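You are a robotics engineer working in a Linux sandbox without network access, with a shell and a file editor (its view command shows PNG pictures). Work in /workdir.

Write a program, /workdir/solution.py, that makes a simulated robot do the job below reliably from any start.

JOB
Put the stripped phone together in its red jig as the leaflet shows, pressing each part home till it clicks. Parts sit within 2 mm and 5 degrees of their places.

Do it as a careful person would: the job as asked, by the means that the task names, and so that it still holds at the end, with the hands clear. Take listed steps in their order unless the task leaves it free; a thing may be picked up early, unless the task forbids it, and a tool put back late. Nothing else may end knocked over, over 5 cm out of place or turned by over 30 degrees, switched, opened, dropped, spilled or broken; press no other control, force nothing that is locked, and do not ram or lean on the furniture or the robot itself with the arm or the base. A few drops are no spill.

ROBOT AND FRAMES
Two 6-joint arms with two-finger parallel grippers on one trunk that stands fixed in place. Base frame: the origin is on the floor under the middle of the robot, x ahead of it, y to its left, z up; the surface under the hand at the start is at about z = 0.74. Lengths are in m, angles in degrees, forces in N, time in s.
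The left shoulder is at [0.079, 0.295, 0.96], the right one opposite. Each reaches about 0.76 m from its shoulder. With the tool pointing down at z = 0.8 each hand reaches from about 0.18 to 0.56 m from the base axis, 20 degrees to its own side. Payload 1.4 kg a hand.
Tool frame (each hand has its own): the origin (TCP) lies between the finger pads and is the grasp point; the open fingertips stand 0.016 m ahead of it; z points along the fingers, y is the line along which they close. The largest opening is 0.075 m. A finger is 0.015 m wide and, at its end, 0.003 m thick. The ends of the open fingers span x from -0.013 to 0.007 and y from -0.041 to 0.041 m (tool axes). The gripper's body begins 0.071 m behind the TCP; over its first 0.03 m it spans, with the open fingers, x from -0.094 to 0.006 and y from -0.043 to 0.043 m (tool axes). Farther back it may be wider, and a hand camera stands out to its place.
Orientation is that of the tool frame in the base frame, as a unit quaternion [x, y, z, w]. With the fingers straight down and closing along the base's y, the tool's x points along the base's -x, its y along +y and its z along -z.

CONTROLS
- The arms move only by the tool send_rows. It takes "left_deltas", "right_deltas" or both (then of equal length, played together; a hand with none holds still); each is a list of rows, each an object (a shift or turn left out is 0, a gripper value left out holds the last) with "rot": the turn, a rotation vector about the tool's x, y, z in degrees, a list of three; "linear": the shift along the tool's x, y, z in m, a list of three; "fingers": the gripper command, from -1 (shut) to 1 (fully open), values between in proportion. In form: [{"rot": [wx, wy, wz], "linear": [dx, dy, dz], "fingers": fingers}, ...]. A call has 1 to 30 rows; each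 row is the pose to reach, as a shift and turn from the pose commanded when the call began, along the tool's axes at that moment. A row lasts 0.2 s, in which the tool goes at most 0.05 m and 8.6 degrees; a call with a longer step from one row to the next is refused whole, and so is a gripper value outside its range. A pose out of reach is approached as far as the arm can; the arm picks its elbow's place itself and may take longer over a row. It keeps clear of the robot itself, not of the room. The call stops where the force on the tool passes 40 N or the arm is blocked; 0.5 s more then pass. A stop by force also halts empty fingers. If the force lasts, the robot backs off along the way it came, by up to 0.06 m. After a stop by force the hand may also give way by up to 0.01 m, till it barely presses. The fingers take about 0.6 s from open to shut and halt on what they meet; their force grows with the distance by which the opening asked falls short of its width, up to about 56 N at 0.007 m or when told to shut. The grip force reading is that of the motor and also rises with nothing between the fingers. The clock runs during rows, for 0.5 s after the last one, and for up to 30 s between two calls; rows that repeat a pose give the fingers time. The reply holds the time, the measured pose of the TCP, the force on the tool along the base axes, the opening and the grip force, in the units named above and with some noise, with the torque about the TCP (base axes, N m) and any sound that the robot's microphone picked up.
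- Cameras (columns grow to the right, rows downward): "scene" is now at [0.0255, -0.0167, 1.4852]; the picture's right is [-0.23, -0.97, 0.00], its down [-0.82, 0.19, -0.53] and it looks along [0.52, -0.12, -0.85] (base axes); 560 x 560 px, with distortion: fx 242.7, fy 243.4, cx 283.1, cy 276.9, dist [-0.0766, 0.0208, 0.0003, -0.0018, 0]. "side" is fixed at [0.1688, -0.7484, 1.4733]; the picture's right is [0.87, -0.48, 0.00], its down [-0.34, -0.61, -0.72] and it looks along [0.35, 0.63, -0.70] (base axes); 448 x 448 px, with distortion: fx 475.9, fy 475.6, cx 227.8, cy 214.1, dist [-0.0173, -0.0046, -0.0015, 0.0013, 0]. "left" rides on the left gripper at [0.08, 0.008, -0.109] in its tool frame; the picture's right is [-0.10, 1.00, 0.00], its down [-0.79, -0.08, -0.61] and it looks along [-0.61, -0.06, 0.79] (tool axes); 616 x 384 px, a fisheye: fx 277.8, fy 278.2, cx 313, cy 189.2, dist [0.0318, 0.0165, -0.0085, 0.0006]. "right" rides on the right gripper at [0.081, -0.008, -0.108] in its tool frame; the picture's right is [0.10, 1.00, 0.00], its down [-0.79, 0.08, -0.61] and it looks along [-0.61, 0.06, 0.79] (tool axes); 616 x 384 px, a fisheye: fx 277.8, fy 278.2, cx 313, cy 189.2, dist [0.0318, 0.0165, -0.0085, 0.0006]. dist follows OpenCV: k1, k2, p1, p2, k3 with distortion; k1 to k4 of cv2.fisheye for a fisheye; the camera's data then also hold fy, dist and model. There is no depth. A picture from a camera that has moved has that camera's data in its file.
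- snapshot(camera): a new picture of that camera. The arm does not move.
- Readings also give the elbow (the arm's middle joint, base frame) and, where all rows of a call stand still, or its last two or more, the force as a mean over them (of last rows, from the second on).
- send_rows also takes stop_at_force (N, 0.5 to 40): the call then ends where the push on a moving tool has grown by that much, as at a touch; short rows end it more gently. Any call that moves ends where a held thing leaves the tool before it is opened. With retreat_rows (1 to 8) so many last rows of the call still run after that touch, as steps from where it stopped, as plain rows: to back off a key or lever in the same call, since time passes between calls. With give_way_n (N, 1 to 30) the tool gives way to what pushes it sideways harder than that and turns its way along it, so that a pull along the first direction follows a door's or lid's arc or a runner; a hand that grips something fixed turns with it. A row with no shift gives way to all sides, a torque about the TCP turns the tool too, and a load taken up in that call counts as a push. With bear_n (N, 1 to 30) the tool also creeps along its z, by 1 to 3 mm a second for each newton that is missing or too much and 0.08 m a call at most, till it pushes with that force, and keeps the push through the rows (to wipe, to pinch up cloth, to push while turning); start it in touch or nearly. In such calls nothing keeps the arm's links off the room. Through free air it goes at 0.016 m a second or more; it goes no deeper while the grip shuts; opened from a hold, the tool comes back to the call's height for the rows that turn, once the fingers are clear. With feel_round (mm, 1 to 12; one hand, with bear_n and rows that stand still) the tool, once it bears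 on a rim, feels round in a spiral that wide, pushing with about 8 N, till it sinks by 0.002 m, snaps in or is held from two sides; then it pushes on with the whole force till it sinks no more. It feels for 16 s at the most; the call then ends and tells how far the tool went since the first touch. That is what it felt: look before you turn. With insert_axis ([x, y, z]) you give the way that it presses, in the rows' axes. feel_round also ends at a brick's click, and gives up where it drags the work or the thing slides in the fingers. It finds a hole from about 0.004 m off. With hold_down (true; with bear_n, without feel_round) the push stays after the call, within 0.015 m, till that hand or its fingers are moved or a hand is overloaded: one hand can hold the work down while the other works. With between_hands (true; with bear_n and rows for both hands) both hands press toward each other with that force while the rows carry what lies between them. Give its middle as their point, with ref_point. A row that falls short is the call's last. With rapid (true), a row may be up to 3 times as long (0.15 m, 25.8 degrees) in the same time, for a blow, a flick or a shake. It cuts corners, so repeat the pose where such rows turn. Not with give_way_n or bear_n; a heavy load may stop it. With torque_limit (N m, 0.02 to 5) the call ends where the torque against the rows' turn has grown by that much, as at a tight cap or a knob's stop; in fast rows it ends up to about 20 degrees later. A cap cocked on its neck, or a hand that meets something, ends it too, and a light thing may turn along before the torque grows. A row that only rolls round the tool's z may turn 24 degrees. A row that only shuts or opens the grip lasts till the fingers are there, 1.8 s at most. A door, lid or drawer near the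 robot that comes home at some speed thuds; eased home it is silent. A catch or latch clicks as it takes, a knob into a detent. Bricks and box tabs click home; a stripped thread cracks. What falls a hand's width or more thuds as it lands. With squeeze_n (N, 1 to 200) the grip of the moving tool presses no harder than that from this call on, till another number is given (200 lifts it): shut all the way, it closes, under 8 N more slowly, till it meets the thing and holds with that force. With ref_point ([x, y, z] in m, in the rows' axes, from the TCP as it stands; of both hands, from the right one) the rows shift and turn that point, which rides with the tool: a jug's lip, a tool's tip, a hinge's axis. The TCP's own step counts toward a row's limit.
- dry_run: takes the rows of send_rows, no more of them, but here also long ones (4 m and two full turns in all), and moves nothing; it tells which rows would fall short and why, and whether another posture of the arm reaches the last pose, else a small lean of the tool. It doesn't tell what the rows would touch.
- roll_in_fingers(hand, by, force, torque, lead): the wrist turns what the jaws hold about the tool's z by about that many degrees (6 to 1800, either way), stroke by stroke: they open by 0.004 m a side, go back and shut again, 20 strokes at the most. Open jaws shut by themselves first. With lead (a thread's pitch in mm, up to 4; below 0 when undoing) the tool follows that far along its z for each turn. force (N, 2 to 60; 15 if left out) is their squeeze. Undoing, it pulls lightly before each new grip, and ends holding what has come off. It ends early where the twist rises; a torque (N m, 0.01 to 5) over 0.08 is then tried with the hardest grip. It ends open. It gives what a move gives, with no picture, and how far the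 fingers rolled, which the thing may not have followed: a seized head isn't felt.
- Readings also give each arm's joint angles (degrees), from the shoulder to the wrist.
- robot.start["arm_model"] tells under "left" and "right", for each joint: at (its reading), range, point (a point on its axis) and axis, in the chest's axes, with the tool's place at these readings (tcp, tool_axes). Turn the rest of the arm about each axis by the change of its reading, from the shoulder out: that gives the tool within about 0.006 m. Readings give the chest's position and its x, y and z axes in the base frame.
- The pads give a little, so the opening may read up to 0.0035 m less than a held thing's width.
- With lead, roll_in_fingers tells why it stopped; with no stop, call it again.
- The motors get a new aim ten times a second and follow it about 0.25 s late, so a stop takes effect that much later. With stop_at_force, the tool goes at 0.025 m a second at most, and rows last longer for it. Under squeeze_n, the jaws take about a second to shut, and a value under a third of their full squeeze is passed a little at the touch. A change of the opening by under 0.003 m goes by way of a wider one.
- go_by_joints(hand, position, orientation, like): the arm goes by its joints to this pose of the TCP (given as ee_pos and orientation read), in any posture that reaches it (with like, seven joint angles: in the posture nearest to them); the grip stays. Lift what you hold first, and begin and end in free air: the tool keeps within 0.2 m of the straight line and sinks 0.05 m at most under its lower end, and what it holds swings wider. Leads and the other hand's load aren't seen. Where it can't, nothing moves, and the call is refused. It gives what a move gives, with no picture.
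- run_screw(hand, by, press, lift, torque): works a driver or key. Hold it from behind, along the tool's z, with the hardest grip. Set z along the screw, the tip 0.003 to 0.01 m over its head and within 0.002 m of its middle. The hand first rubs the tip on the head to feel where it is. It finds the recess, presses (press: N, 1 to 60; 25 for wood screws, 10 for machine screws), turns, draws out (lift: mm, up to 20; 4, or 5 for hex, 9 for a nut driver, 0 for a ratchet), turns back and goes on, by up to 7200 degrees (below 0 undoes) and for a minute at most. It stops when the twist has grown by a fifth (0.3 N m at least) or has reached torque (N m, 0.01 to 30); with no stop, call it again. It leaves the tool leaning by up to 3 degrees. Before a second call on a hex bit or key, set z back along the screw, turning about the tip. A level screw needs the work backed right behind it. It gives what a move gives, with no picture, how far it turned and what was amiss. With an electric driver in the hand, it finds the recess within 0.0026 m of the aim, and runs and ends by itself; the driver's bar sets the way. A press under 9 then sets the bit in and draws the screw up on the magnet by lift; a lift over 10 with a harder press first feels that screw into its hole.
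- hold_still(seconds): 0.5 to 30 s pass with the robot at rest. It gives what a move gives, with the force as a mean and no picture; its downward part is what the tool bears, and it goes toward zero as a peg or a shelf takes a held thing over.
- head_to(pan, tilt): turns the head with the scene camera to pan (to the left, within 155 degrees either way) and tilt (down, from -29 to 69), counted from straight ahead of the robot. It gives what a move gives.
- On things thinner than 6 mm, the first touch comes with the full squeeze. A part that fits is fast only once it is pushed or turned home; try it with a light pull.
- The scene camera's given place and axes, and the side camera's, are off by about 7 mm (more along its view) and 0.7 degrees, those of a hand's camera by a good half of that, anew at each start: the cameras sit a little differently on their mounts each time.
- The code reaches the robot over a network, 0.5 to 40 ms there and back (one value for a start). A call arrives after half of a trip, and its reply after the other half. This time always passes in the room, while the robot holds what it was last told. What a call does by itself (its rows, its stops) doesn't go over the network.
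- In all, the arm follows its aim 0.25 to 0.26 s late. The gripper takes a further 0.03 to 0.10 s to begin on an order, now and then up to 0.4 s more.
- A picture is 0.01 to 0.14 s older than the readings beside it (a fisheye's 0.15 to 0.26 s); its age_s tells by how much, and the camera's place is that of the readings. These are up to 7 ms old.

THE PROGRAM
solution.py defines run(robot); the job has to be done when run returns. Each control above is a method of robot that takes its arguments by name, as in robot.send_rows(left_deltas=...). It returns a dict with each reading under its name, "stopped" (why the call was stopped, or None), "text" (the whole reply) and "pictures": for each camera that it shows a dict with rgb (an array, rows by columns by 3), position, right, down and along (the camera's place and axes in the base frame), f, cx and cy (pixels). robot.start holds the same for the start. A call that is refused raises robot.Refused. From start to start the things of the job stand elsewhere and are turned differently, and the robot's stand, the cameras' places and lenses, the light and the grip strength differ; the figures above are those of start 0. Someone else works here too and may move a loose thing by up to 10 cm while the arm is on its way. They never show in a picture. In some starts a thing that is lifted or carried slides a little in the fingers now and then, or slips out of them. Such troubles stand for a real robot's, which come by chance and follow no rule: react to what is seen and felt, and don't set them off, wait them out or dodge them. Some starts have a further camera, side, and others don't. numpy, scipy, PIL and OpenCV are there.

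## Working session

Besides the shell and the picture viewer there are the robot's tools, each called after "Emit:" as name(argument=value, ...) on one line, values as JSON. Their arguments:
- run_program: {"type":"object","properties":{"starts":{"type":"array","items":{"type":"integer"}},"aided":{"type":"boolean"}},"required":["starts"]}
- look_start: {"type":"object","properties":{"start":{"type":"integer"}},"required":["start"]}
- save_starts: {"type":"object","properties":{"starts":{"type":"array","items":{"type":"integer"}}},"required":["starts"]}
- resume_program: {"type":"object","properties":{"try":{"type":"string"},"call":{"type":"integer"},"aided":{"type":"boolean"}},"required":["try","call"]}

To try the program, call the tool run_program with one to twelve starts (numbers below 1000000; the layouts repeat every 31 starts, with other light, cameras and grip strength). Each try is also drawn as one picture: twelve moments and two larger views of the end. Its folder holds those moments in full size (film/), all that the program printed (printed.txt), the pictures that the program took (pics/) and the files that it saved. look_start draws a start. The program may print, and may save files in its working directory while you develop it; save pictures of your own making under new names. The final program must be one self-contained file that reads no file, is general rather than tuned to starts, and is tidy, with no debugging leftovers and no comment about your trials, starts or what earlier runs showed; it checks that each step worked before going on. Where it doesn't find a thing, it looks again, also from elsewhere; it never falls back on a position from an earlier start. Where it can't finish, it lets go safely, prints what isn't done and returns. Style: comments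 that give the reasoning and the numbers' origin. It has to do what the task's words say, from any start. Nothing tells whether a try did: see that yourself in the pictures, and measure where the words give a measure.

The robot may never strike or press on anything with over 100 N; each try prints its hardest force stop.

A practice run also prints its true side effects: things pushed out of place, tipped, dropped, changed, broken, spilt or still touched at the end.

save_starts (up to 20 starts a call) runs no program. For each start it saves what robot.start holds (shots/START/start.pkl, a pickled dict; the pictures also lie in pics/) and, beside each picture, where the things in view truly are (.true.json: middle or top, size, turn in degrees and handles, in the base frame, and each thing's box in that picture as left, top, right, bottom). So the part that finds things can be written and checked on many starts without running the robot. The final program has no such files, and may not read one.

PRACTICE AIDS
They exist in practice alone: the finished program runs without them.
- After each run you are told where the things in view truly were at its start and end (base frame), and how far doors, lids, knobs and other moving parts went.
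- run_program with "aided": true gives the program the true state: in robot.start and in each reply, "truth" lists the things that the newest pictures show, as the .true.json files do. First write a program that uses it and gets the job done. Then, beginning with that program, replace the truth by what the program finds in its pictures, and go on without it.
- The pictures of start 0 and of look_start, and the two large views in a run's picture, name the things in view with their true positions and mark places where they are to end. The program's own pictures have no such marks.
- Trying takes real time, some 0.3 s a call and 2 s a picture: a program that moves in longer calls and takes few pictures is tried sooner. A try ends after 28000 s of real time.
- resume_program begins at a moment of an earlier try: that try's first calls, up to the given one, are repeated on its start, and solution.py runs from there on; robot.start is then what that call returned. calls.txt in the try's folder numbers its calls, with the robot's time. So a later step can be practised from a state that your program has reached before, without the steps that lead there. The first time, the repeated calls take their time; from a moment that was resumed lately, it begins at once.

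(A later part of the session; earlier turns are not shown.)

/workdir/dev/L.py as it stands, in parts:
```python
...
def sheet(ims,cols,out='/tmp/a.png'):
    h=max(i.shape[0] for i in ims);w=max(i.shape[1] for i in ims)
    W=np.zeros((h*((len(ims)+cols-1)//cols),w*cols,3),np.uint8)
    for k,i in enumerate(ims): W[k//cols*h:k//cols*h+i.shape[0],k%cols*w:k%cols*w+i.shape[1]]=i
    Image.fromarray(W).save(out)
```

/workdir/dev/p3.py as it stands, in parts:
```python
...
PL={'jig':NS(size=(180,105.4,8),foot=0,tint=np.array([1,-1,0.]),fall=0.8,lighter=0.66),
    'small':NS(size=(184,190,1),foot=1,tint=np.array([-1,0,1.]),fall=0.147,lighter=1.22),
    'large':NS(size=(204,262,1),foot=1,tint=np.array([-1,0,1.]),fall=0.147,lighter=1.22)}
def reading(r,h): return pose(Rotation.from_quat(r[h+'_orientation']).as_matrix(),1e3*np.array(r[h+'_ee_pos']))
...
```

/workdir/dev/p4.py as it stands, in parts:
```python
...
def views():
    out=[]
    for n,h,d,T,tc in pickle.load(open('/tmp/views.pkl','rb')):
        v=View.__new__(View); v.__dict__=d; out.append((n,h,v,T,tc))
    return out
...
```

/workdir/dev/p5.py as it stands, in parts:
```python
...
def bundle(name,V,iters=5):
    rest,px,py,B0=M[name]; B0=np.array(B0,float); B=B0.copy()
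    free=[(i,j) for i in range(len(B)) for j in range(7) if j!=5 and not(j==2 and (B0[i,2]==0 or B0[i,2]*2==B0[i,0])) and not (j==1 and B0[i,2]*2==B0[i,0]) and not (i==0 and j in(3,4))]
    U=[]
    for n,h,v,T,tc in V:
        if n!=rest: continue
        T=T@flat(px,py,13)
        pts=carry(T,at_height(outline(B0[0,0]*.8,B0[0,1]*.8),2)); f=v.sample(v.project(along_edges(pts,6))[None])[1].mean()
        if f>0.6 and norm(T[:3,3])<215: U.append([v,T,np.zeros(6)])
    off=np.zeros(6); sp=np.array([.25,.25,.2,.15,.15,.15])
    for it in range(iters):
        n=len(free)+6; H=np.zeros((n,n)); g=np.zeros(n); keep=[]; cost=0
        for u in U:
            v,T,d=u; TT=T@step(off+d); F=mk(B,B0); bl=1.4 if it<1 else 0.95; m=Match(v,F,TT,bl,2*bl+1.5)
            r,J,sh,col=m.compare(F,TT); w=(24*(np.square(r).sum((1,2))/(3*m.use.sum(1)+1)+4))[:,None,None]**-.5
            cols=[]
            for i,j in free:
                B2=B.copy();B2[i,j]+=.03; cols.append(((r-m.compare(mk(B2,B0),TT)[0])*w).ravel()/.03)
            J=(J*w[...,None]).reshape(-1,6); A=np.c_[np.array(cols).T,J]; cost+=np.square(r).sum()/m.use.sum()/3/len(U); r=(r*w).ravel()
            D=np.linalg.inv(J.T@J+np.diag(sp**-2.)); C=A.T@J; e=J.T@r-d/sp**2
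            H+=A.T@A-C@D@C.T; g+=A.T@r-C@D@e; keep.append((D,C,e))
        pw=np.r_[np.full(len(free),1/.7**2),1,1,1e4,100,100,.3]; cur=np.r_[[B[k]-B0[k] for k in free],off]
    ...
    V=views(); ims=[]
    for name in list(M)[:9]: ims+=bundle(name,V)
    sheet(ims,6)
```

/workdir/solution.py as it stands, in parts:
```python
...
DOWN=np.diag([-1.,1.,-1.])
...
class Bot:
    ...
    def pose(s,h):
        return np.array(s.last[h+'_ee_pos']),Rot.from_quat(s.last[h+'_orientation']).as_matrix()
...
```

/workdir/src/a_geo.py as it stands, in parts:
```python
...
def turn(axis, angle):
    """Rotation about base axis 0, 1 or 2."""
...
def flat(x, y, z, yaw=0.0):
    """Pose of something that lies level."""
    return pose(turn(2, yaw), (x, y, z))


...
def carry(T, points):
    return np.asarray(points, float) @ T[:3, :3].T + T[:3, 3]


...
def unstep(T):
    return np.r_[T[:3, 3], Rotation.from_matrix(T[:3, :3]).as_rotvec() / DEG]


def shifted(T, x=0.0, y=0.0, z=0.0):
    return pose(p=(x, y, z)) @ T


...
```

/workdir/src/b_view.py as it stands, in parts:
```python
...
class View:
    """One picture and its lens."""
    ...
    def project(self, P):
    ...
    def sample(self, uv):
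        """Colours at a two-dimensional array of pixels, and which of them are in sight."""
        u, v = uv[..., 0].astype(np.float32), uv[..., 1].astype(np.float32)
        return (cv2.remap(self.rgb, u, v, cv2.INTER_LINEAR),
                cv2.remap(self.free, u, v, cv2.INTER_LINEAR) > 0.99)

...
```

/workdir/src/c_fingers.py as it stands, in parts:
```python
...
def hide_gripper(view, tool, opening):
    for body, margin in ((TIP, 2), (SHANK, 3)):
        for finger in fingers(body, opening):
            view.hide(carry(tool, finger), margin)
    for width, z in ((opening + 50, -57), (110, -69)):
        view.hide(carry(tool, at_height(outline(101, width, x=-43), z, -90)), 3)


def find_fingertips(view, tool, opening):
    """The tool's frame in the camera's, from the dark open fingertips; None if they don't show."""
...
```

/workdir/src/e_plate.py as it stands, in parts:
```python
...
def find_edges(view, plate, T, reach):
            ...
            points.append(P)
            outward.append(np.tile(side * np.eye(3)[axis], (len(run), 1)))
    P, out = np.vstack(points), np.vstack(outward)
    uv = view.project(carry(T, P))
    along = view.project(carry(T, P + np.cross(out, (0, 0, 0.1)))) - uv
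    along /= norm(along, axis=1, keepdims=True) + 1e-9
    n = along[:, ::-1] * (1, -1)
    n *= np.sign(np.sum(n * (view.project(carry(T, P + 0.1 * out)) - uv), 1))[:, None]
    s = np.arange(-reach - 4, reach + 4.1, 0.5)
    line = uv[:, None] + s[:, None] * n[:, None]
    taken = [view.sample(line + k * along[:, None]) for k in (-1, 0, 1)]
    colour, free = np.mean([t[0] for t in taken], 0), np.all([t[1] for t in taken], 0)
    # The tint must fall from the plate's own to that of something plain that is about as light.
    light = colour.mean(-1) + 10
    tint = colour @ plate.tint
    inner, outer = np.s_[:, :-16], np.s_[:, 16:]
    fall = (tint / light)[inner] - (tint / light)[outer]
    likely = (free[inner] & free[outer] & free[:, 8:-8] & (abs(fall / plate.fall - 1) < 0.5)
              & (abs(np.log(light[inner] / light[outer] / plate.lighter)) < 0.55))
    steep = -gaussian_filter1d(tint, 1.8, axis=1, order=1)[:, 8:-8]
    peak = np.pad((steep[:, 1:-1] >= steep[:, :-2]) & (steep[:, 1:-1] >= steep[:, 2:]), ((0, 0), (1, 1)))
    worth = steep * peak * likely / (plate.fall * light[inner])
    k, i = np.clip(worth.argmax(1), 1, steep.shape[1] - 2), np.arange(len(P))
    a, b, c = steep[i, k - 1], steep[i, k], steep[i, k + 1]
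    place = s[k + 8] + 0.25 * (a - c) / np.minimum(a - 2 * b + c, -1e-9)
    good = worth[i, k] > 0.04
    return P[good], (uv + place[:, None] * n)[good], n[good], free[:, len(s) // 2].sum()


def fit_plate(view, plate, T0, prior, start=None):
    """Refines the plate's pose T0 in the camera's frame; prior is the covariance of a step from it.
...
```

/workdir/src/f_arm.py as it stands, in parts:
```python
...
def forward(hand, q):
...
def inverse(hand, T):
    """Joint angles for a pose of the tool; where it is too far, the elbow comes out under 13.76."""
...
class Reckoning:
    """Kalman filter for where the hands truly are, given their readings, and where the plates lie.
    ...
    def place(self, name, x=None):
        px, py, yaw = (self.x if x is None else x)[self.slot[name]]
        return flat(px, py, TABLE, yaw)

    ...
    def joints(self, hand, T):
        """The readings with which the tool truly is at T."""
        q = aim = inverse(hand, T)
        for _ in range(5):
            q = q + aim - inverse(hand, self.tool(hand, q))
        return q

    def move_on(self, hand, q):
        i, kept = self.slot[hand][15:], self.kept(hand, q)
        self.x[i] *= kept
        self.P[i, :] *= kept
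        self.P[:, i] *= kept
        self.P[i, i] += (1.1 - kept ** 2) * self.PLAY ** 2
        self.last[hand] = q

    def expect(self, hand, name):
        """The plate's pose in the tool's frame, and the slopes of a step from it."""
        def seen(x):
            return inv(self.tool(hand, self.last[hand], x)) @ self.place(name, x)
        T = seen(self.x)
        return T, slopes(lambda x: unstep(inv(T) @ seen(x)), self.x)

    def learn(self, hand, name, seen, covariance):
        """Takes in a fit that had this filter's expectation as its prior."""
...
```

View /tmp/a.png

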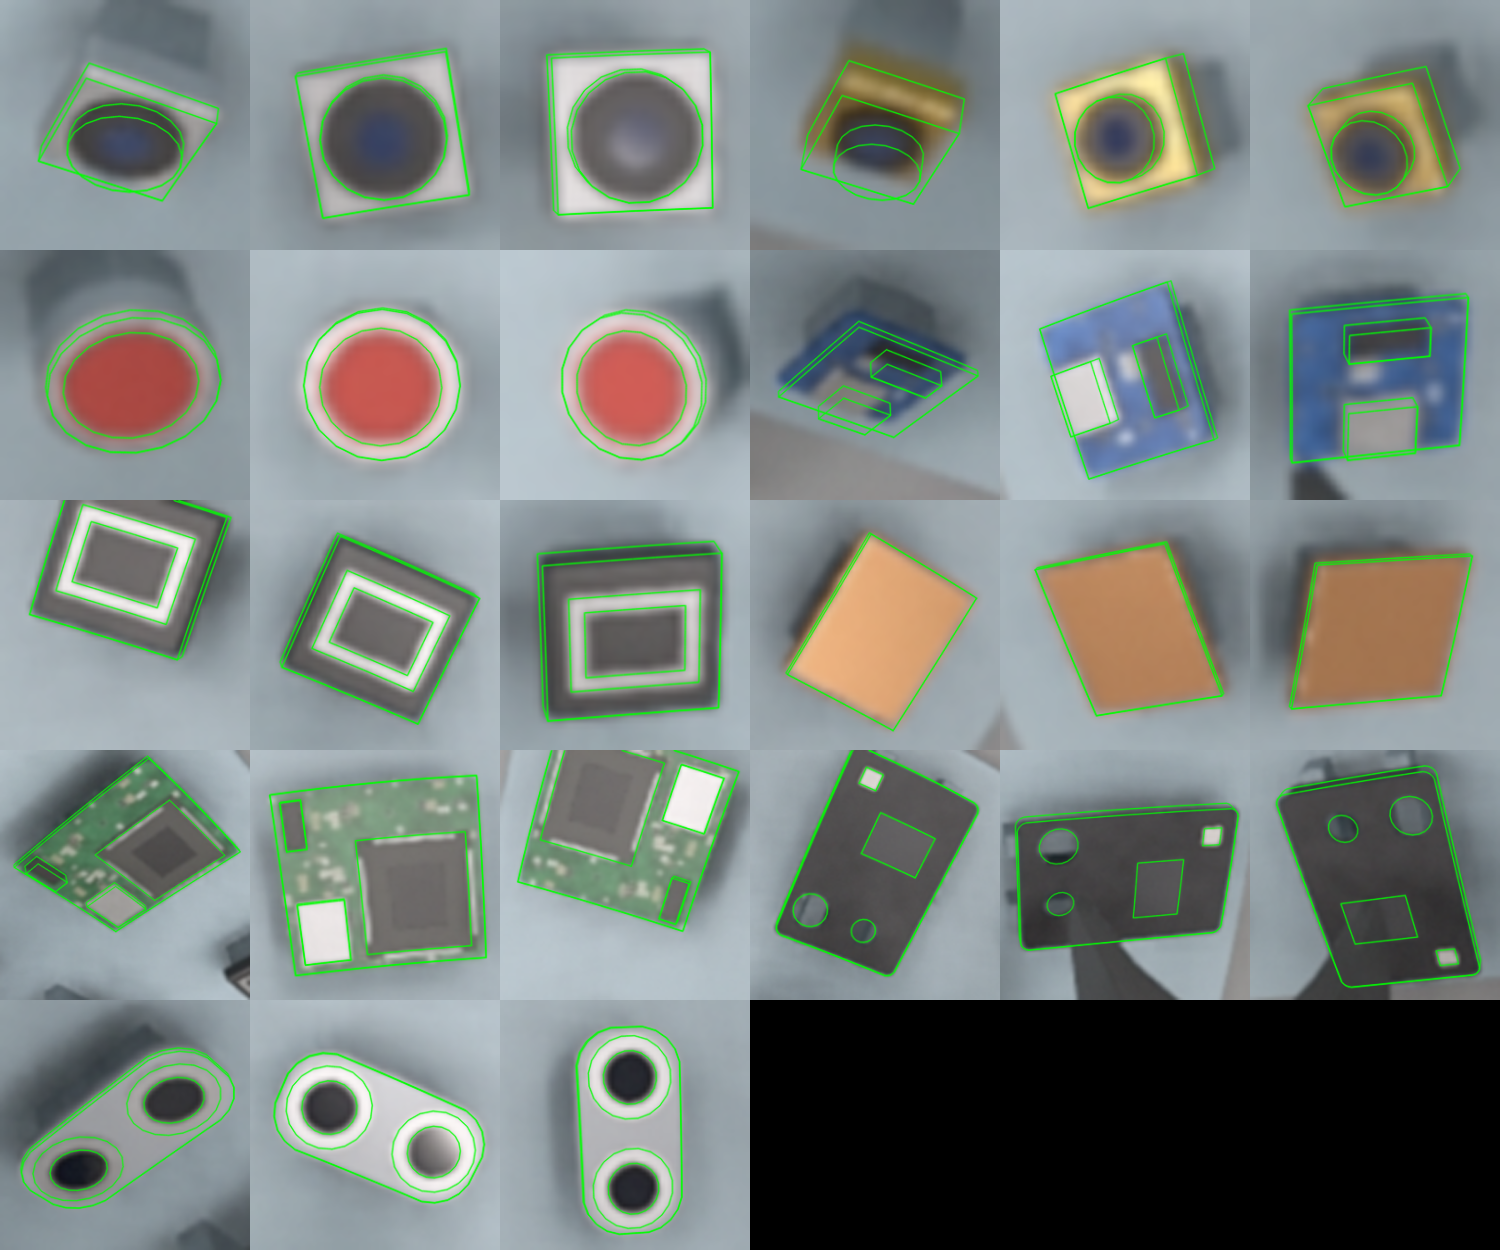

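```bash
cd /workdir; cat > dev/p6.py <<'EOF'
exec(open('/workdir/dev/p4.py').read().split("if __name__")[0])
V=views(); ims=[]
# vertical-plane rectification of near edges
for n,h,v,T,tc in V:
    a,b={'small':(92,95),'large':(102,131),'jig':(90,52.7)}[n]; eye=inv(T)[:3,3]
    for ax,half,oth in ((0,a,b),(1,b,a)):
        d=abs(eye[ax])-half
        if d>45:
            s=np.sign(eye[ax]); Z,U=np.meshgrid(np.arange(-6,14,.25),np.arange(-oth,oth,1.))
            P=np.zeros(Z.shape+(3,)); P[...,ax]=s*half; P[...,1-ax]=U; P[...,2]=Z
            c,f=v.sample(v.project(carry(T,P))); f=f.all(1)
            if f.sum()>25:
                m=np.median(c[f],0); print(n,'ang %.0f'%np.degrees(np.arctan2(d,eye[2])),f.sum()); print('  G  ',m[8:64:2,1].astype(int)); print('  tint',((m[8:64:2,2]-m[8:64:2,0]) if n!='jig' else (m[8:64:2,0]-m[8:64:2,1])).astype(int))
print(np.arange(-6,14,.25)[8:64:2])
EOF
python3 dev/p6.py
```

```text
small ang 33 174
  G   [ 95  93  91  89  88  84  80  75  69  66  66  69  76  87 101 117 128 136 143 147 148 148 148 148 147 147 147 146]
  tint [ 0  0  0  0  0  1  2  4  6  8 10 12 14 17 18 19 18 20 22 22 22 23 22 22 22 22 22 22]
large ang 29 72
  G   [ 77  71  65  60  55  50  47  46  46  49  56  66  79  93 106 115 123 127 128 130 130 130 130 130 130 129 129 129]
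  tint [ 0  0  1  1  2  3  5  6  8 10 12 13 15 17 19 20 22 22 22 23 23 24 23 23 23 23 23 23]
[-4.  -3.5 -3.  -2.5 -2.  -1.5 -1.  -0.5  0.   0.5  1.   1.5  2.   2.5  3.   3.5  4.   4.5  5.   5.5  6.   6.5  7.   7.5  8.   8.5  9.   9.5]
```

```bash
cd /workdir; python3 - <<'EOF'
s=open('src/e_plate.py').read()
s=s.replace("s = np.arange(-reach - 4, reach + 4.1, 0.5)","s = np.arange(-reach - 3, reach + 7.1, 0.5)")
a=s.index("    # The tint must fall"); b=s.index("    peak = ")
s=s[:a]+'''    # From 3 pixels inside to 7 outside, past the plate's side, the tint must fall to plain grey.
    light = colour.mean(-1) + 10
    tint = colour @ plate.tint / light
    inner, here, outer = np.s_[:, :-20], np.s_[:, 6:-14], np.s_[:, 20:]
    likely = (free[inner] & free[here] & free[outer]
              & (abs((tint[inner] - tint[outer]) / plate.fall - 1) < 0.55)
              & (abs(np.log(light[inner] / light[outer] / plate.lighter)) < 0.7))
    steep = -gaussian_filter1d(colour @ plate.edge, 1.8, axis=1, order=1)[here]
'''+s[b:]
s=s.replace("s[k + 8]","s[k + 6]").replace("free[:, len(s) // 2].sum()","np.sum(free[:, 2 * reach] & free[:, 2 * reach + 20])")
open('src/e_plate.py','w').write(s)
s=open('dev/p3.py').read()
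s=s.replace("size=(184,190,1),foot=1,","size=(184,190,3),foot=3,edge=np.array([-.5,0,1]),").replace("size=(204,262,1),foot=1,","size=(204,262,3),foot=3,edge=np.array([-.5,0,1]),").replace("foot=0,","foot=0,edge=np.array([1,-1,0.]),").replace("lighter=1.22","lighter=1.4")
open('dev/p3.py','w').write(s)
s=open('dev/p5.py').read()
s=s.replace("for name in list(M)[:9]","for name in sys.argv[1:]").replace("sheet(ims,6)","sheet(ims,6,'/tmp/%s.png'%sys.argv[1][0])").replace("bl=1.4 if it<1","bl=1.6 if it<2").replace("sp=np.array([.25,.25,.2,","sp=np.array([.3,.3,.25,")
open('dev/p5.py','w').write(s)
EOF
python3 dev/p3.py | cut -c1-110; export OMP_NUM_THREADS=1 OPENBLAS_NUM_THREADS=1; (python3 dev/p5.py 'main camera' 'macro camera' motor 'charging board' speaker shield bezel battery flex > /tmp/1.txt &  python3 dev/p5.py cover 'main board' frame panel > /tmp/2.txt; wait); cat /tmp/1.txt /tmp/2.txt
```

```text
4 left small 132 132 0.06 tip innov [ 2.39 -1.27  0.05] rot [-0.95  0.88  2.17] sd [0.47 0.06 0.19 0.19 0.59 0
6 left small 122 136 0.06 tip innov [-0.28 -1.09  0.  ] rot [-0.09  0.75  0.31] sd [0.22 0.23 0.1  0.1  0.26 0
8 left small 120 128 0.04 tip innov [-1.25  0.39 -0.31] rot [-0.05  0.06  0.02] sd [0.11 0.2  0.14 0.09 0.13 0
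10 left small 177 182 0.05 tip innov [-0.09  1.19  0.66] rot [-0.06  0.1  -0.13] sd [0.06 0.07 0.11 0.08 0.09 
12 left small 150 154 0.06 tip innov [-0.5  -0.05 -0.02] rot [ 0.01  0.01 -0.06] sd [0.09 0.27 0.11 0.09 0.11 
14 left small 124 124 0.05 tip innov [-0.11 -1.29 -0.61] rot [ 0.1  -0.06  0.19] sd [0.14 0.13 0.11 0.1  0.12 
16 left small 145 145 0.08 tip innov [ 0.92  0.42 -1.81] rot [-0.81 -0.01 -0.41] sd [0.11 0.21 0.08 0.22 0.07 
18 left small 140 153 0.05 tip innov [ 0.64 -2.12  0.69] rot [-0.44  0.06  0.27] sd [0.23 0.08 0.13 0.1  0.07 
20 left small 171 171 0.13 tip innov [ 0.28 -2.53 -0.23] rot [-0.15  0.04  0.41] sd [0.1  0.08 0.13 0.11 0.1  
22 left small 117 131 0.06 tip innov [-1.1   0.08 -0.86] rot [-0.   -0.19 -0.19] sd [0.15 0.11 0.18 0.11 0.1  
24 left small 149 149 0.07 tip innov [ 0.33 -1.69  0.56] rot [-0.2   0.08 -0.02] sd [0.09 0.1  0.09 0.08 0.11 
26 left small 130 130 0.05 tip innov [-0.32  0.63 -0.01] rot [-0.07 -0.04  0.01] sd [0.12 0.13 0.12 0.1  0.1  
28 left small 129 129 0.05 tip innov [-0.49  0.13 -0.11] rot [ 0.02 -0.06 -0.01] sd [0.11 0.13 0.17 0.13 0.09 
30 left small 150 151 0.05 tip innov [ 0.98 -0.83  0.56] rot [0.09 0.08 0.25] sd [0.07 0.07 0.13 0.11 0.1  0.0
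32 left small 113 113 0.06 tip innov [0.74 0.39 0.74] rot [-0.09  0.15  0.06] sd [0.09 0.08 0.2  0.15 0.13 0.0
35 left small 155 187 0.08 tip innov [1.27 0.25 0.19] rot [0.19 0.06 0.31] sd [0.06 0.08 0.14 0.08 0.08 0.06] 
37 left small 153 177 0.11 tip innov [ 0.7  -1.54  1.65] rot [-0.04 -0.01  0.16] sd [0.07 0.07 0.1  0.07 0.06 
39 left small 179 213 0.07 tip innov [0.44 0.1  0.47] rot [-0.14  0.01  0.03] sd [0.14 0.05 0.12 0.06 0.05 0.0
41 left small 131 146 0.06 tip innov [-0.13  0.34  0.24] rot [-0.07  0.09 -0.13] sd [0.18 0.12 0.1  0.09 0.06 
45 right large 108 113 0.04 tip innov [2.22 0.03 0.81] rot [-0.86  0.08 -0.48] sd [1.17 0.08 0.83 0.11 1.26 0.
47 right large 135 155 0.09 tip innov [-1.92  2.03 -0.97] rot [-0.05  0.62 -0.53] sd [0.17 0.07 0.33 0.12 0.27
49 right large 98 136 0.04 tip innov [0.7  0.32 0.13] rot [-0.09  0.1   0.05] sd [0.27 0.84 0.1  0.1  0.25 0.0
51 right large 97 131 0.04 tip innov [-0.3  -0.59 -0.54] rot [ 0.15 -0.06  0.  ] sd [0.31 0.99 0.13 0.1  0.29 
53 right large 98 98 0.03 tip innov [0.46 0.34 0.03] rot [-0.08  0.06 -0.02] sd [0.27 0.94 0.17 0.11 0.26 0.08
55 right large 100 100 0.04 tip innov [-1.33  0.4  -0.2 ] rot [-0.03 -0.18 -0.29] sd [0.2  0.99 0.2  0.11 0.23
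57 right large 98 161 0.05 tip innov [ 1.31 -0.9   0.54] rot [-0.23  0.36  0.2 ] sd [0.09 0.14 0.52 0.25 0.38 
59 right large 101 139 0.06 tip innov [-0.85  0.52  0.44] rot [-0.03 -0.23 -0.08] sd [0.23 0.17 0.64 0.15 0.3 
61 right large 114 156 0.05 tip innov [-1.62  0.88  0.4 ] rot [-0.03  0.17 -0.14] sd [0.13 0.22 0.11 0.12 0.07
63 right large 99 146 0.04 tip innov [ 0.75 -0.43 -0.35] rot [0.06 0.1  0.12] sd [0.13 0.27 0.19 0.11 0.11 0.0
65 right large 128 167 0.07 tip innov [-2.14  0.2  -0.51] rot [ 0.05 -0.18 -0.33] sd [0.32 0.12 0.18 0.09 0.15
67 right large 117 141 0.05 tip innov [ 1.37  0.06 -0.02] rot [0.05 0.2  0.11] sd [0.41 0.25 0.63 0.1  0.19 0.
69 right large 129 153 0.06 tip innov [-1.38 -0.74 -1.56] rot [-0.07 -0.4  -0.62] sd [0.29 0.14 0.23 0.1  0.15
71 right large 138 144 0.06 tip innov [ 0.44 -0.02  1.31] rot [-0.14 -0.05  0.43] sd [0.15 0.16 0.25 0.1  0.15
73 right large 111 156 0.06 tip innov [ 1.8  -0.46 -0.5 ] rot [-0.01 -0.02  0.09] sd [0.17 0.19 0.1  0.1  0.07
75 right large 95 145 0.04 tip innov [-0.86  0.57 -0.31] rot [-0.08 -0.12 -0.19] sd [0.15 0.24 0.21 0.09 0.11 
77 right large 129 184 0.07 tip innov [-0.31 -0.56 -0.  ] rot [ 0.15 -0.03 -0.1 ] sd [0.1  0.07 0.13 0.07 0.08
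79 right large 110 143 0.07 tip innov [ 0.25  0.11 -0.31] rot [-0.01  0.02  0.05] sd [0.17 0.13 0.32 0.09 0.12
82 right large 117 191 0.06 tip innov [-0.41 -0.26 -0.32] rot [ 0.13 -0.16  0.02] sd [0.25 0.14 0.09 0.06 0.13
84 right large 118 174 0.04 tip innov [1.62 1.24 1.4 ] rot [-0.29  0.24  0.21] sd [0.25 0.53 0.06 0.06 0.14 0.
86 right large 94 145 0.08 tip innov [ 0.77 -1.66  0.21] rot [ 0.13 -0.1   0.12] sd [0.2  0.27 0.09 0.07 0.09 
left [-0.5  -1.16  0.84 -2.69  0.09  2.23  0.13  0.91  0.27 -0.44  0.12  0.87 -0.07  0.2   0.09 -0.04 -0.11  0
right [ 0.17 -1.    0.92 -1.68  0.29 -0.24  0.21  0.59  0.33 -0.66 -0.16 -0.24 -0.04  0.1   0.01 -0.2  -0.15 -
40 right jig 87 87 0.07 tip innov [ 9.34  1.25 -0.17] rot [2.22 1.75 1.03] sd [0.4  0.08 0.16 0.31 0.36 0.13] 
42 right jig 54 54 0.04 tip innov [-0.19 -0.91 -1.19] rot [ 0.2   0.26 -0.1 ] sd [1.24 0.11 0.25 0.34 0.25 0.1
44 right jig 83 83 0.04 tip innov [ 4.35  0.59 -2.55] rot [0.42 0.43 0.16] sd [0.15 0.11 0.2  0.26 0.23 0.11] 
46 right jig 115 115 0.10 tip innov [-5.38  1.95  1.58] rot [-0.55  0.   -0.71] sd [0.21 0.08 0.13 0.23 0.19 0
48 right jig 113 113 0.06 tip innov [-1.78 -0.4  -0.31] rot [0.11 0.28 0.07] sd [0.23 0.1  0.1  0.14 0.28 0.08
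50 right jig 125 124 0.09 tip innov [-3.45  0.68  1.03] rot [-0.06  0.5   0.03] sd [0.1  0.09 0.14 0.12 0.15 0
52 right jig 108 108 0.11 tip innov [-1.83 -2.45 -0.94] rot [ 0.3   0.66 -0.05] sd [0.17 0.08 0.12 0.19 0.16 0
54 right jig 84 84 0.10 tip innov [-1.65 -3.95 -0.86] rot [ 0.24  0.07 -0.43] sd [0.23 0.08 0.14 0.23 0.2  0.1
56 right jig 75 75 0.09 tip innov [-2.18 -0.41 -0.36] rot [-0.01 -0.1   0.25] sd [0.1  0.14 0.24 0.22 0.2  0.1
left [0. 0. 0. 0. 0. 0. 0. 0. 0. 0. 0. 0. 0. 0. 0. 0. 0. 0. 0. 0. 0.]
right [-0.39  1.93 -2.33  4.3   0.91  0.43  0.35 -1.29 -0.12 -0.45  0.18 -0.69 -0.11 -0.   -0.01  0.37  0.06  
main camera 12 rms 9.2 off [-0.19 -0.14 -0.   -0.   -0.03  0.45] view sd [0.51 0.33 0.23 0.03 0.03 0.02]
[[11.35, 11.33, 0.0, 0.0, 0.0, 0.0, 3.12], [9.4, 9.0, 4.5, 0.12, 0.03, 3.6, 4.31]]
macro camera 11 rms 11.4 off [-0.43 -0.29 -0.    0.04 -0.    0.48] view sd [0.44 0.38 0.22 0.01 0.01 0.01]
[[8.6, 8.36, 0.0, 0.0, 0.0, 0.0, 3.36], [6.04, 6.4, 3.2, 0.18, 0.12, 3.6, 4.54]]
motor 12 rms 13.0 off [-0.17 -0.01 -0.    0.03 -0.01  0.33] view sd [0.35 0.39 0.09 0.03 0.04 0.  ]
[[9.9, 10.0, 5.0, 0.0, 0.0, 0.0, 2.13], [7.26, 7.2, 3.6, -0.01, -0.0, 3.0, 2.65]]
charging board 10 rms 9.7 off [-0.58 -0.13 -0.    0.01  0.03 -0.21] view sd [0.37 0.43 0.35 0.02 0.03 0.03]
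[[18.13, 18.62, 0.0, 0.0, 0.0, 0.0, 1.82], [3.83, 8.88, 0.0, -5.29, 0.46, 1.6, 2.57], [6.0, 7.76, 0.0, 5.51, 0.05, 1.6, 2.72]]
speaker 13 rms 15.4 off [-0.17 -0.09 -0.01  0.16 -0.01 -0.19] view sd [0.15 0.52 0.33 0.05 0.02 0.04]
[[17.34, 16.59, 0.0, 0.0, 0.0, 0.0, 3.45], [12.95, 10.05, 0.0, 0.09, 0.21, 4.0, 4.14], [13.11, 9.63, 0.0, -0.05, 0.16, 4.0, 4.23]]
shield 6 rms 9.6 off [-1.11 -0.7  -0.    0.1  -0.01  0.44] view sd [0.19 0.79 0.47 0.02 0.06 0.04]
[[18.04, 19.77, 0.0, 0.0, 0.0, 0.0, 2.43]]
bezel 17 rms 6.6 off [-0.07 -0.09 -0.   -0.03  0.03  0.14] view sd [0.35 0.35 0.22 0.05 0.08 0.11]
[[29.97, 14.85, 6.1, 0.0, 0.0, 0.0, 0.83], [11.72, 12.0, 6.0, -7.87, 0.02, 2.0, 1.5], [11.83, 12.0, 6.0, 8.23, -0.02, 2.0, 1.2], [7.51, 7.4, 3.7, -7.87, 0.05, 2.0, 1.55], [7.46, 7.4, 3.7, 8.15, -0.01, 2.0, 1.51]]
battery 10 rms 4.5 off [ 0.31 -0.25 -0.01 -0.    0.18 -0.01] view sd [0.56 0.6  0.57 0.23 0.22 0.08]
[[64.84, 46.51, 1.4, 0.0, 0.0, 0.0, 4.34], [5.13, 45.96, 0.0, -29.6, 0.06, 4.0, 4.32]]
flex 8 rms 7.4 off [ 0.07 -0.3  -0.   -0.   -0.01 -0.03] view sd [0.28 0.3  0.21 0.07 0.08 0.09]
[[82.81, 8.03, 0.0, 0.0, 0.0, 2.0, 1.66], [4.01, 9.07, 0.0, -39.18, 0.13, 2.0, 1.42], [3.83, 9.14, 0.0, 39.21, 0.27, 2.0, 1.72]]
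cover 12 rms 6.7 off [-0.4  -0.02 -0.    0.03 -0.14  0.  ] view sd [0.43 0.53 0.33 0.09 0.14 0.06]
[[36.97, 54.76, 2.6, 0.0, 0.0, 0.0, 5.9], [4.6, 4.62, 0.0, -10.8, 20.89, 6.0, 6.14], [16.1, 12.04, 0.0, 3.15, 7.92, 6.0, 6.09], [9.29, 10.5, 5.25, -11.07, -17.92, 6.0, 5.63], [6.97, 7.5, 3.75, 4.89, -17.59, 6.0, 6.04]]
main board 13 rms 11.7 off [-0.16 -0.04 -0.01  0.1  -0.02 -0.06] view sd [0.23 0.49 0.38 0.05 0.05 0.12]
[[35.68, 33.8, 0.0, 0.0, 0.0, 0.0, 1.56], [18.63, 20.73, 0.0, -5.72, 3.77, 1.6, 2.63], [8.54, 11.64, 0.0, 11.51, 9.02, 1.6, 2.22], [3.99, 9.26, 0.0, 14.44, -11.1, 1.6, 2.28]]
frame 14 rms 6.2 off [ 0.01  0.14 -0.01 -0.06  0.   -0.02] view sd [0.44 0.71 0.31 0.12 0.19 0.11]
[[135.51, 61.85, 7.38, 0.0, 0.0, 0.0, 5.69], [109.42, 57.17, 4.02, -10.89, 0.04, 7.0, 5.94], [4.73, 4.66, 0.0, 54.9, -20.01, 7.0, 6.15]]
panel 9 rms 3.9 off [ 0.21  0.09 -0.   -0.04 -0.06  0.08] view sd [0.38 0.27 0.44 0.2  0.11 0.12]
[[135.93, 62.06, 7.35, 0.0, 0.0, 0.0, 0.88], [8.7, 8.5, 4.25, -56.11, -17.69, 1.6, 0.87], [6.75, 6.4, 3.2, -40.28, -18.02, 1.6, 1.25]]
```

```bash
cd /workdir; cat > src/g_hand.py <<'EOF'
# ---------------------------------------------------------------- moving a hand

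class Setback(Exception):
    """A step didn't work; it may be tried again."""


def upright(heading, lean=0.0, cant=0.0):
    """Tool axes: fingers down, camera behind the heading, leaning forward and canted sideways."""
    return turn(2, heading) @ turn(0, cant) @ turn(1, -lean) @ DOWN


class Hand:
    # Friction holds each joint until its aim is this far off (degrees, measured by slow steps).
    STICK = np.array([0.3, 1.3, 1.2, 0.9, 0.7, 0.7])
    # Every arrival ends with the joints turning this way, as they do when the hand sinks.
    # Friction and play are then the same each time, and the error can be taken out.
    WAY = np.array([1.0, 1.0, 1.0, -1.0, 1.0, 1.0])
    RUN_UP = np.array([0.6, 0.4, 0.6, 0.8, 1.0, 1.2])

    def __init__(self, robot, name, reckoning):
        self.robot, self.name, self.reckoning = robot, name, reckoning
        self.take(robot.start)
        self.aim = self.read
        self.lag = self.WAY * self.STICK * 0.8
        self.mount = inv(self.read) @ View(robot.start["pictures"][name]).told
        self.in_camera = inv(self.mount)

    def take(self, reply):
        self.reply = reply
        self.read = pose(Rotation.from_quat(reply[self.name + "_orientation"]).as_matrix(),
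                         1000 * np.array(reply[self.name + "_ee_pos"]))
        self.q = inverse(self.name, self.read)
        self.opening = 1000 * reply[self.name + "_grip_width"]
        self.force = np.array(reply[self.name + "_force"])

    def tool(self):
        return self.reckoning.tool(self.name, self.q)

    def reset(self, T):
        """Goes to a pose by the joints, after which the commanded pose is known exactly."""
        self.take(self.robot.go_by_joints(
            hand=self.name, position=list(T[:3, 3] / 1000),
            orientation=list(Rotation.from_matrix(T[:3, :3]).as_quat())))
        self.aim = T

    def send(self, aims, opening=None, **how):
        """Plays one row for each commanded pose."""
        for first in range(0, len(aims), 30):
            rows = []
            for aim in aims[first:first + 30]:
                x = unstep(inv(self.aim) @ aim)
                rows.append({"linear": list(x[:3] / 1000), "rot": list(x[3:])})
                if opening is not None:
                    rows[-1]["fingers"] = float(np.clip(opening / 37.5 - 1, -1, 1))
            self.take(self.robot.send_rows(**{self.name + "_deltas": rows}, **how))
            self.aim = aim
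            if self.reply["stopped"] or "out of reach" in self.reply["text"]:
                self.aim = self.read
                raise Setback(f"the {self.name} arm stopped: {self.reply['stopped'] or 'out of reach'}")

    def path(self, *stages):
        """Commanded poses through (joint angles, least number of rows), evenly in the joints."""
        q, aims = inverse(self.name, self.aim), []
        for to, rows in stages:
            far = unstep(inv(forward(self.name, q)) @ forward(self.name, to))
            rows = int(max(rows, np.ceil(norm(far[:3]) / 30), np.ceil(norm(to - q) / 7)))
            aims += [forward(self.name, q + (to - q) * (k + 1) / rows) for k in range(rows)]
            q = to
        return aims

    def grip(self, opening, rows=3):
        self.send([self.aim] * rows, opening)

    def arrive(self, T, rise=12.0, opening=None):
        """Comes down on the true pose T from above, always in the same way."""
        q = self.reckoning.joints(self.name, T)
        high = self.reckoning.joints(self.name, shifted(T, z=rise))
        back = 2 * self.WAY * self.STICK
        stages = [(high + self.lag - back - self.WAY * self.RUN_UP, 1)] * 2
        stages += [(high + self.lag, 2), (q + self.lag, 3), (q + self.lag, 1)]
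        lift = T[2, 3] + rise - self.tool()[2, 3]
        if lift > 3:
            up = self.reckoning.joints(self.name, shifted(self.tool(), z=lift))
            stages.insert(0, (up + self.lag - back * (0, 1, 0, 1, 0, 0), 2))
        self.send(self.path(*stages), opening)
        return q - self.q

    def settle(self, T, within=0.4, tries=4, **how):
        """Arrives in free air until the readings are as wanted, learning the joints' lag."""
        for _ in range(tries):
            self.lag = self.lag + np.clip(self.arrive(T, **how), -2.5, 2.5)
            if norm(carry(self.tool(), TIP_END) - carry(T, TIP_END)) < within:
                break

    def look(self):
        """A picture without the gripper in it."""
        view = View(self.robot.snapshot(camera=self.name)["pictures"][self.name])
        hide_gripper(view, self.in_camera, self.opening)
        self.reckoning.move_on(self.name, self.q)
        return view

    def sight(self, view, plate):
        """Fits a plate in the picture and learns from it; says whether that worked."""
        T, H = self.reckoning.expect(self.name, plate.name)
        T, prior = self.in_camera @ T, H @ self.reckoning.P @ H.T
        fit = fit_plate(view, plate, T, prior)
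        if fit is None:
            tries = [fit_plate(view, plate, T, prior, T @ flat(x, y, 0))
                     for x in (-16, 0, 16) for y in (-16, 0, 16) if x or y]
            fit = max(filter(None, tries), key=lambda f: f[2], default=None)
        if fit is not None:
            self.reckoning.learn(self.name, plate.name, inv(self.in_camera) @ fit[0], fit[1])
        return fit is not None

    def camera(self):
        return self.tool() @ inv(self.in_camera)


EOF
cat > src/d_things.py <<'EOF'
# ---------------------------------------------------------------- the things

class Plate:
    def __init__(self, name, size, foot, tint, edge, fall, lighter):
        self.name, self.size, self.foot = name, size, foot
        self.tint, self.edge, self.fall, self.lighter = np.array(tint), np.array(edge), fall, lighter


JIG = Plate("jig", (180, 105.4, 8), 0, (1.0, -1, 0), (1.0, -1, 0), 0.8, 0.66)
SMALL = Plate("small rest", (184, 190, 3), 3, (-1.0, 0, 1), (-0.5, 0, 1), 0.147, 1.4)
LARGE = Plate("large rest", (204, 262, 3), 3, (-1.0, 0, 1), (-0.5, 0, 1), 0.147, 1.4)


EOF
sed -i 's/^SHANK = .*/&\nTIP_END = np.array([1.0, 0.0, 16.0])/' src/c_fingers.py
cat > dev/wrap.py <<'EOF'
import pickle, time
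LOG=[]
class Proxy:
    def __init__(s,r):
        s._r=r; s.start=r.start; s.Refused=r.Refused; s.tag='start'; s.last=r.start; s.truth={}; s.n=0; s.t0=time.time(); s.real={}
        LOG.append(('start',dict(r.start),None)); s._truth(r.start)
    def _truth(s,r):
        for t in r.get('truth') or []: s.truth[t['name']]=t
    def __getattr__(s,name):
        f=getattr(s._r,name)
        def g(**kw):
            t=time.time(); r=f(**kw); s.n+=1; s._truth(r)
            a=s.real.setdefault(name,[0,0.]); a[0]+=1; a[1]+=time.time()-t
            ex=[l for l in r['text'].split('\n') if not l.startswith(('left_','right_','chest','head','clock','left joints allow','right joints allow'))]
            if name!='snapshot':
                s.last=r
                if ex: print('   [%d %s]'%(s.n,name),ex)
            LOG.append((s.tag,{**s.last,**r},(name,kw)))
            return r
        return g
def run(robot):
    p=Proxy(robot); np.set_printoptions(precision=2,suppress=True,linewidth=200)
    try: main(p)
    finally:
        print('real time',round(time.time()-p.t0),{k:(v[0],round(v[1])) for k,v in p.real.items()},'clock',p.last['clock'])
        pickle.dump(LOG,open('log.pkl','wb'))
def true_pose(robot,name,z=None):
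    t=robot.truth[name]; return flat(t['centre'][0]*1e3,t['centre'][1]*1e3,t['foot_top_z'][0]*1e3 if z is None else z,t['yaw'])
EOF
cat > dev/e1.py <<'EOF'
def at_tip(p,R): return pose(R,np.array(p)-R@TIP_END)
def main(robot):
    K=Reckoning(); R=Hand(robot,'right',K)
    R.in_camera=find_fingertips(View(robot.start['pictures']['right']),R.in_camera,R.opening)
    K.put('jig',true_pose(robot,'bare chassis',740),(8,2))
    J=K.place('jig')
    R.reset(at_tip(carry(J,[9,0,70]),upright(0))); print('after reset',R.q-inverse('right',R.aim))
    R.grip(20)
    def look(T):
        tip=carry(R.tool(),TIP_END); v=R.look(); ok=R.sight(v,JIG); J=K.place('jig')
        print('    look',ok,'innov',carry(R.tool(),TIP_END)-tip,'err',carry(R.tool(),TIP_END)-carry(T,TIP_END),'rot',unstep(inv(T)@R.tool())[3:])
    look(R.tool())
    rng=np.random.default_rng(0)
    for head,lean in ((0,0),(-80,0),(0,20)):
        T=at_tip(carry(K.place('jig'),[9,0,40]),upright(head,lean)); R.settle(T,tries=2); look(T)
        for k in range(9):
            T=at_tip(carry(K.place('jig'),[9,0,16]+rng.normal(size=3)*[.7,.7,.3]),upright(head,lean))
            d=R.arrive(T); R.lag=R.lag+d
            print(k,'dq',d,'read err',carry(R.tool(),TIP_END)-carry(T,TIP_END),'lag',R.lag,R.force)
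            if k%2==0: look(T)
        # touch test
        for z in (12,11,10,8,5):
            T=at_tip(carry(K.place('jig'),[9,0,z]),upright(head,lean)); R.arrive(T)
            print('touch',z,carry(inv(K.place('jig'))@R.tool(),TIP_END),R.force)
            if z in (10,5):
                look(T); print('   corners',carry(inv(K.place('jig'))@R.tool(),[[x,y,16] for x in (6.2,-4.3) for y in (-11,11)])[:,2])
    R.arrive(shifted(T,z=50))
EOF
cat src/*.py dev/wrap.py dev/e1.py > solution.py
```

```text
(no output)
```

Emit:
run_program(starts=[0], aided=true)

```text
start 0: the program ran to its end; ended at 135 s after 76 calls; force stops 0; side effects: none; picture: runs/009_start0/film.png
truly, at the start (base frame, m): main camera middle [0.437, 0.115, 0.755], turned -92.0 degrees; macro camera middle [0.435, 0.053, 0.755], turned -92.0 degrees; green main board middle [0.493, 0.175, 0.755], turned -92.0 degrees; copper shield middle [0.553, 0.049, 0.754], turned -92.0 degrees; blue charging board middle [0.489, 0.051, 0.754], turned -92.0 degrees; black loudspeaker middle [0.557, 0.173, 0.755], turned -92.0 degrees; white phone battery middle [0.424, -0.37, 0.755], turned -83.0 degrees; orange flex strip middle [0.436, -0.475, 0.754], turned -83.0 degrees; black board cover middle [0.553, 0.111, 0.756], turned -92.0 degrees; silver inner frame middle [0.517, -0.411, 0.756], turned -83.0 degrees; grey back panel middle [0.612, -0.4, 0.754], turned -83.0 degrees; twin lens bezel middle [0.491, 0.113, 0.754], turned -92.0 degrees; small parts rest middle [0.499, 0.113, 0.746], turned -92.0 degrees; bare chassis middle [0.478, -0.14, 0.75], turned -90.0 degrees; orange plug middle [0.379, 0.523, 0.745], turned -90.0 degrees
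truly, at the end (base frame, m): main camera middle [0.437, 0.115, 0.755], turned -92.0 degrees; macro camera middle [0.435, 0.053, 0.755], turned -92.0 degrees; green main board middle [0.493, 0.175, 0.755], turned -92.0 degrees; copper shield middle [0.553, 0.049, 0.754], turned -92.0 degrees; blue charging board middle [0.489, 0.051, 0.754], turned -92.0 degrees; black loudspeaker middle [0.557, 0.173, 0.755], turned -92.0 degrees; white phone battery middle [0.424, -0.37, 0.755], turned -83.0 degrees; orange flex strip middle [0.436, -0.475, 0.754], turned -83.0 degrees; black board cover middle [0.553, 0.111, 0.756], turned -92.0 degrees; silver inner frame middle [0.517, -0.411, 0.756], turned -83.0 degrees; grey back panel middle [0.612, -0.4, 0.754], turned -83.0 degrees; twin lens bezel middle [0.491, 0.113, 0.754], turned -92.0 degrees; bare chassis middle [0.478, -0.14, 0.75], turned -90.0 degrees; small parts rest middle [0.499, 0.113, 0.746], turned -92.0 degrees; large parts rest middle [0.521, -0.411, 0.746], turned -83.0 degrees; phone leaflet middle [0.804, -0.171, 0.873], turned -87.0 degrees
  -0.18]
   corners [10.54 10.52 10.52 10.5 ]
touch 8 [9.3  0.64 9.95] [-0.3 -0.6  1.7]
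touch 5 [ 9.44 -0.75  9.55] [-0.9 -0.3  3.3]
    look True innov [0.04 0.07 0.34] err [-0.71 -0.36  4.9 ] rot [ 0.07  0.03 -0.21]
   corners [9.91 9.89 9.91 9.88]
    look True innov [-1.94  0.53 -0.51] err [-1.65 -0.7  -1.9 ] rot [ 0.13 -0.24  0.4 ]
0 dq [ 0.13 -0.28  0.43 -0.14  0.31  0.44] read err [ 1.31  0.2  -0.34] lag [ 0.35  0.74  0.24 -0.32  0.57  0.58] [-0.5  1.1  1.6]
    look True innov [ 2.01  0.24 -0.11] err [ 3.32  0.44 -0.45] rot [-0.3   0.2  -0.45]
1 dq [-0.01 -0.27  0.2  -0.03 -0.04 -0.2 ] read err [ 0.37  0.28 -1.06] lag [ 0.34  0.47  0.44 -0.35  0.54  0.38] [ 0.3 -0.2  0.5]
2 dq [-0.3   0.28 -0.48  0.37 -0.32 -0.18] read err [-1.11  0.98  0.3 ] lag [ 0.04  0.75 -0.04  0.02  0.21  0.19] [ 0.5 -0.7  0.8]
    look True innov [ 0.05 -0.12 -0.32] err [-1.06  0.86 -0.02] rot [ 0.11 -0.19 -0.1 ]
3 dq [-0.01  0.03  0.24 -0.35  0.25 -0.11] read err [-0.07  1.03  0.95] lag [ 0.03  0.78  0.21 -0.33  0.46  0.09] [0.1 0.2 1.9]
4 dq [ 0.17 -0.04  0.15 -0.33 -0.12  0.02] read err [ 0.05 -1.75  0.14] lag [ 0.2   0.74  0.36 -0.66  0.35  0.1 ] [ 0.9 -0.1  1. ]
    look True innov [0.03 0.18 0.19] err [ 0.09 -1.57  0.33] rot [0.2  0.14 0.1 ]
5 dq [-0.01  0.03 -0.05  0.12  0.    0.1 ] read err [0.26 0.12 0.08] lag [ 0.19  0.76  0.31 -0.54  0.35  0.2 ] [0. 0. 0.]
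6 dq [ 0.04  0.11 -0.38  0.36 -0.01 -0.09] read err [-0.52 -0.47 -0.54] lag [ 0.23  0.87 -0.06 -0.18  0.34  0.11] [-0.2 -0.4  1.1]
    look True innov [ 0.02 -0.07  0.05] err [-0.5  -0.54 -0.49] rot [ 0.01 -0.08  0.13]
7 dq [-0.24 -0.24  0.31 -0.25 -0.12 -0.12] read err [-0.29  1.49 -0.59] lag [-0.01  0.63  0.25 -0.43  0.22 -0.02] [0.5 0.  1. ]
8 dq [ 0.33  0.71 -0.62  0.37  0.37  0.39] read err [ 0.22 -1.63  2.68] lag [ 0.32  1.34 -0.37 -0.06  0.59  0.37] [ 0.2 -0.9  0.5]
    look True innov [ 0.12  0.12 -0.19] err [ 0.34 -1.51  2.49] rot [-0.4  -0.29 -0.02]
touch 12 [ 8.47  1.34 11.96] [ 1.1 -1.4  2.2]
touch 11 [ 8.63  0.75 11.68] [ 0.3 -0.2  2.4]
touch 10 [ 7.37  1.75 11.95] [-0.8  0.   3.9]
    look True innov [-0.13 -0.29  0.31] err [1.63 1.33 2.26] rot [0.1  0.19 0.11]
   corners [10.51 10.48 14.06 14.04]
touch 8 [ 6.78 -0.14 11.81] [-1.5  0.1  4.4]
touch 5 [ 7.71  1.28 11.74] [-2.2 -1.3  4.1]
    look True innov [0.02 0.15 0.47] err [1.31 1.43 7.21] rot [ 0.03 -0.15 -0.25]
   corners [10.44 10.4  14.06 14.02]
real time 155 {'go_by_joints': (1, 1), 'send_rows': (50, 105), 'snapshot': (25, 46)} clock 135.1
```

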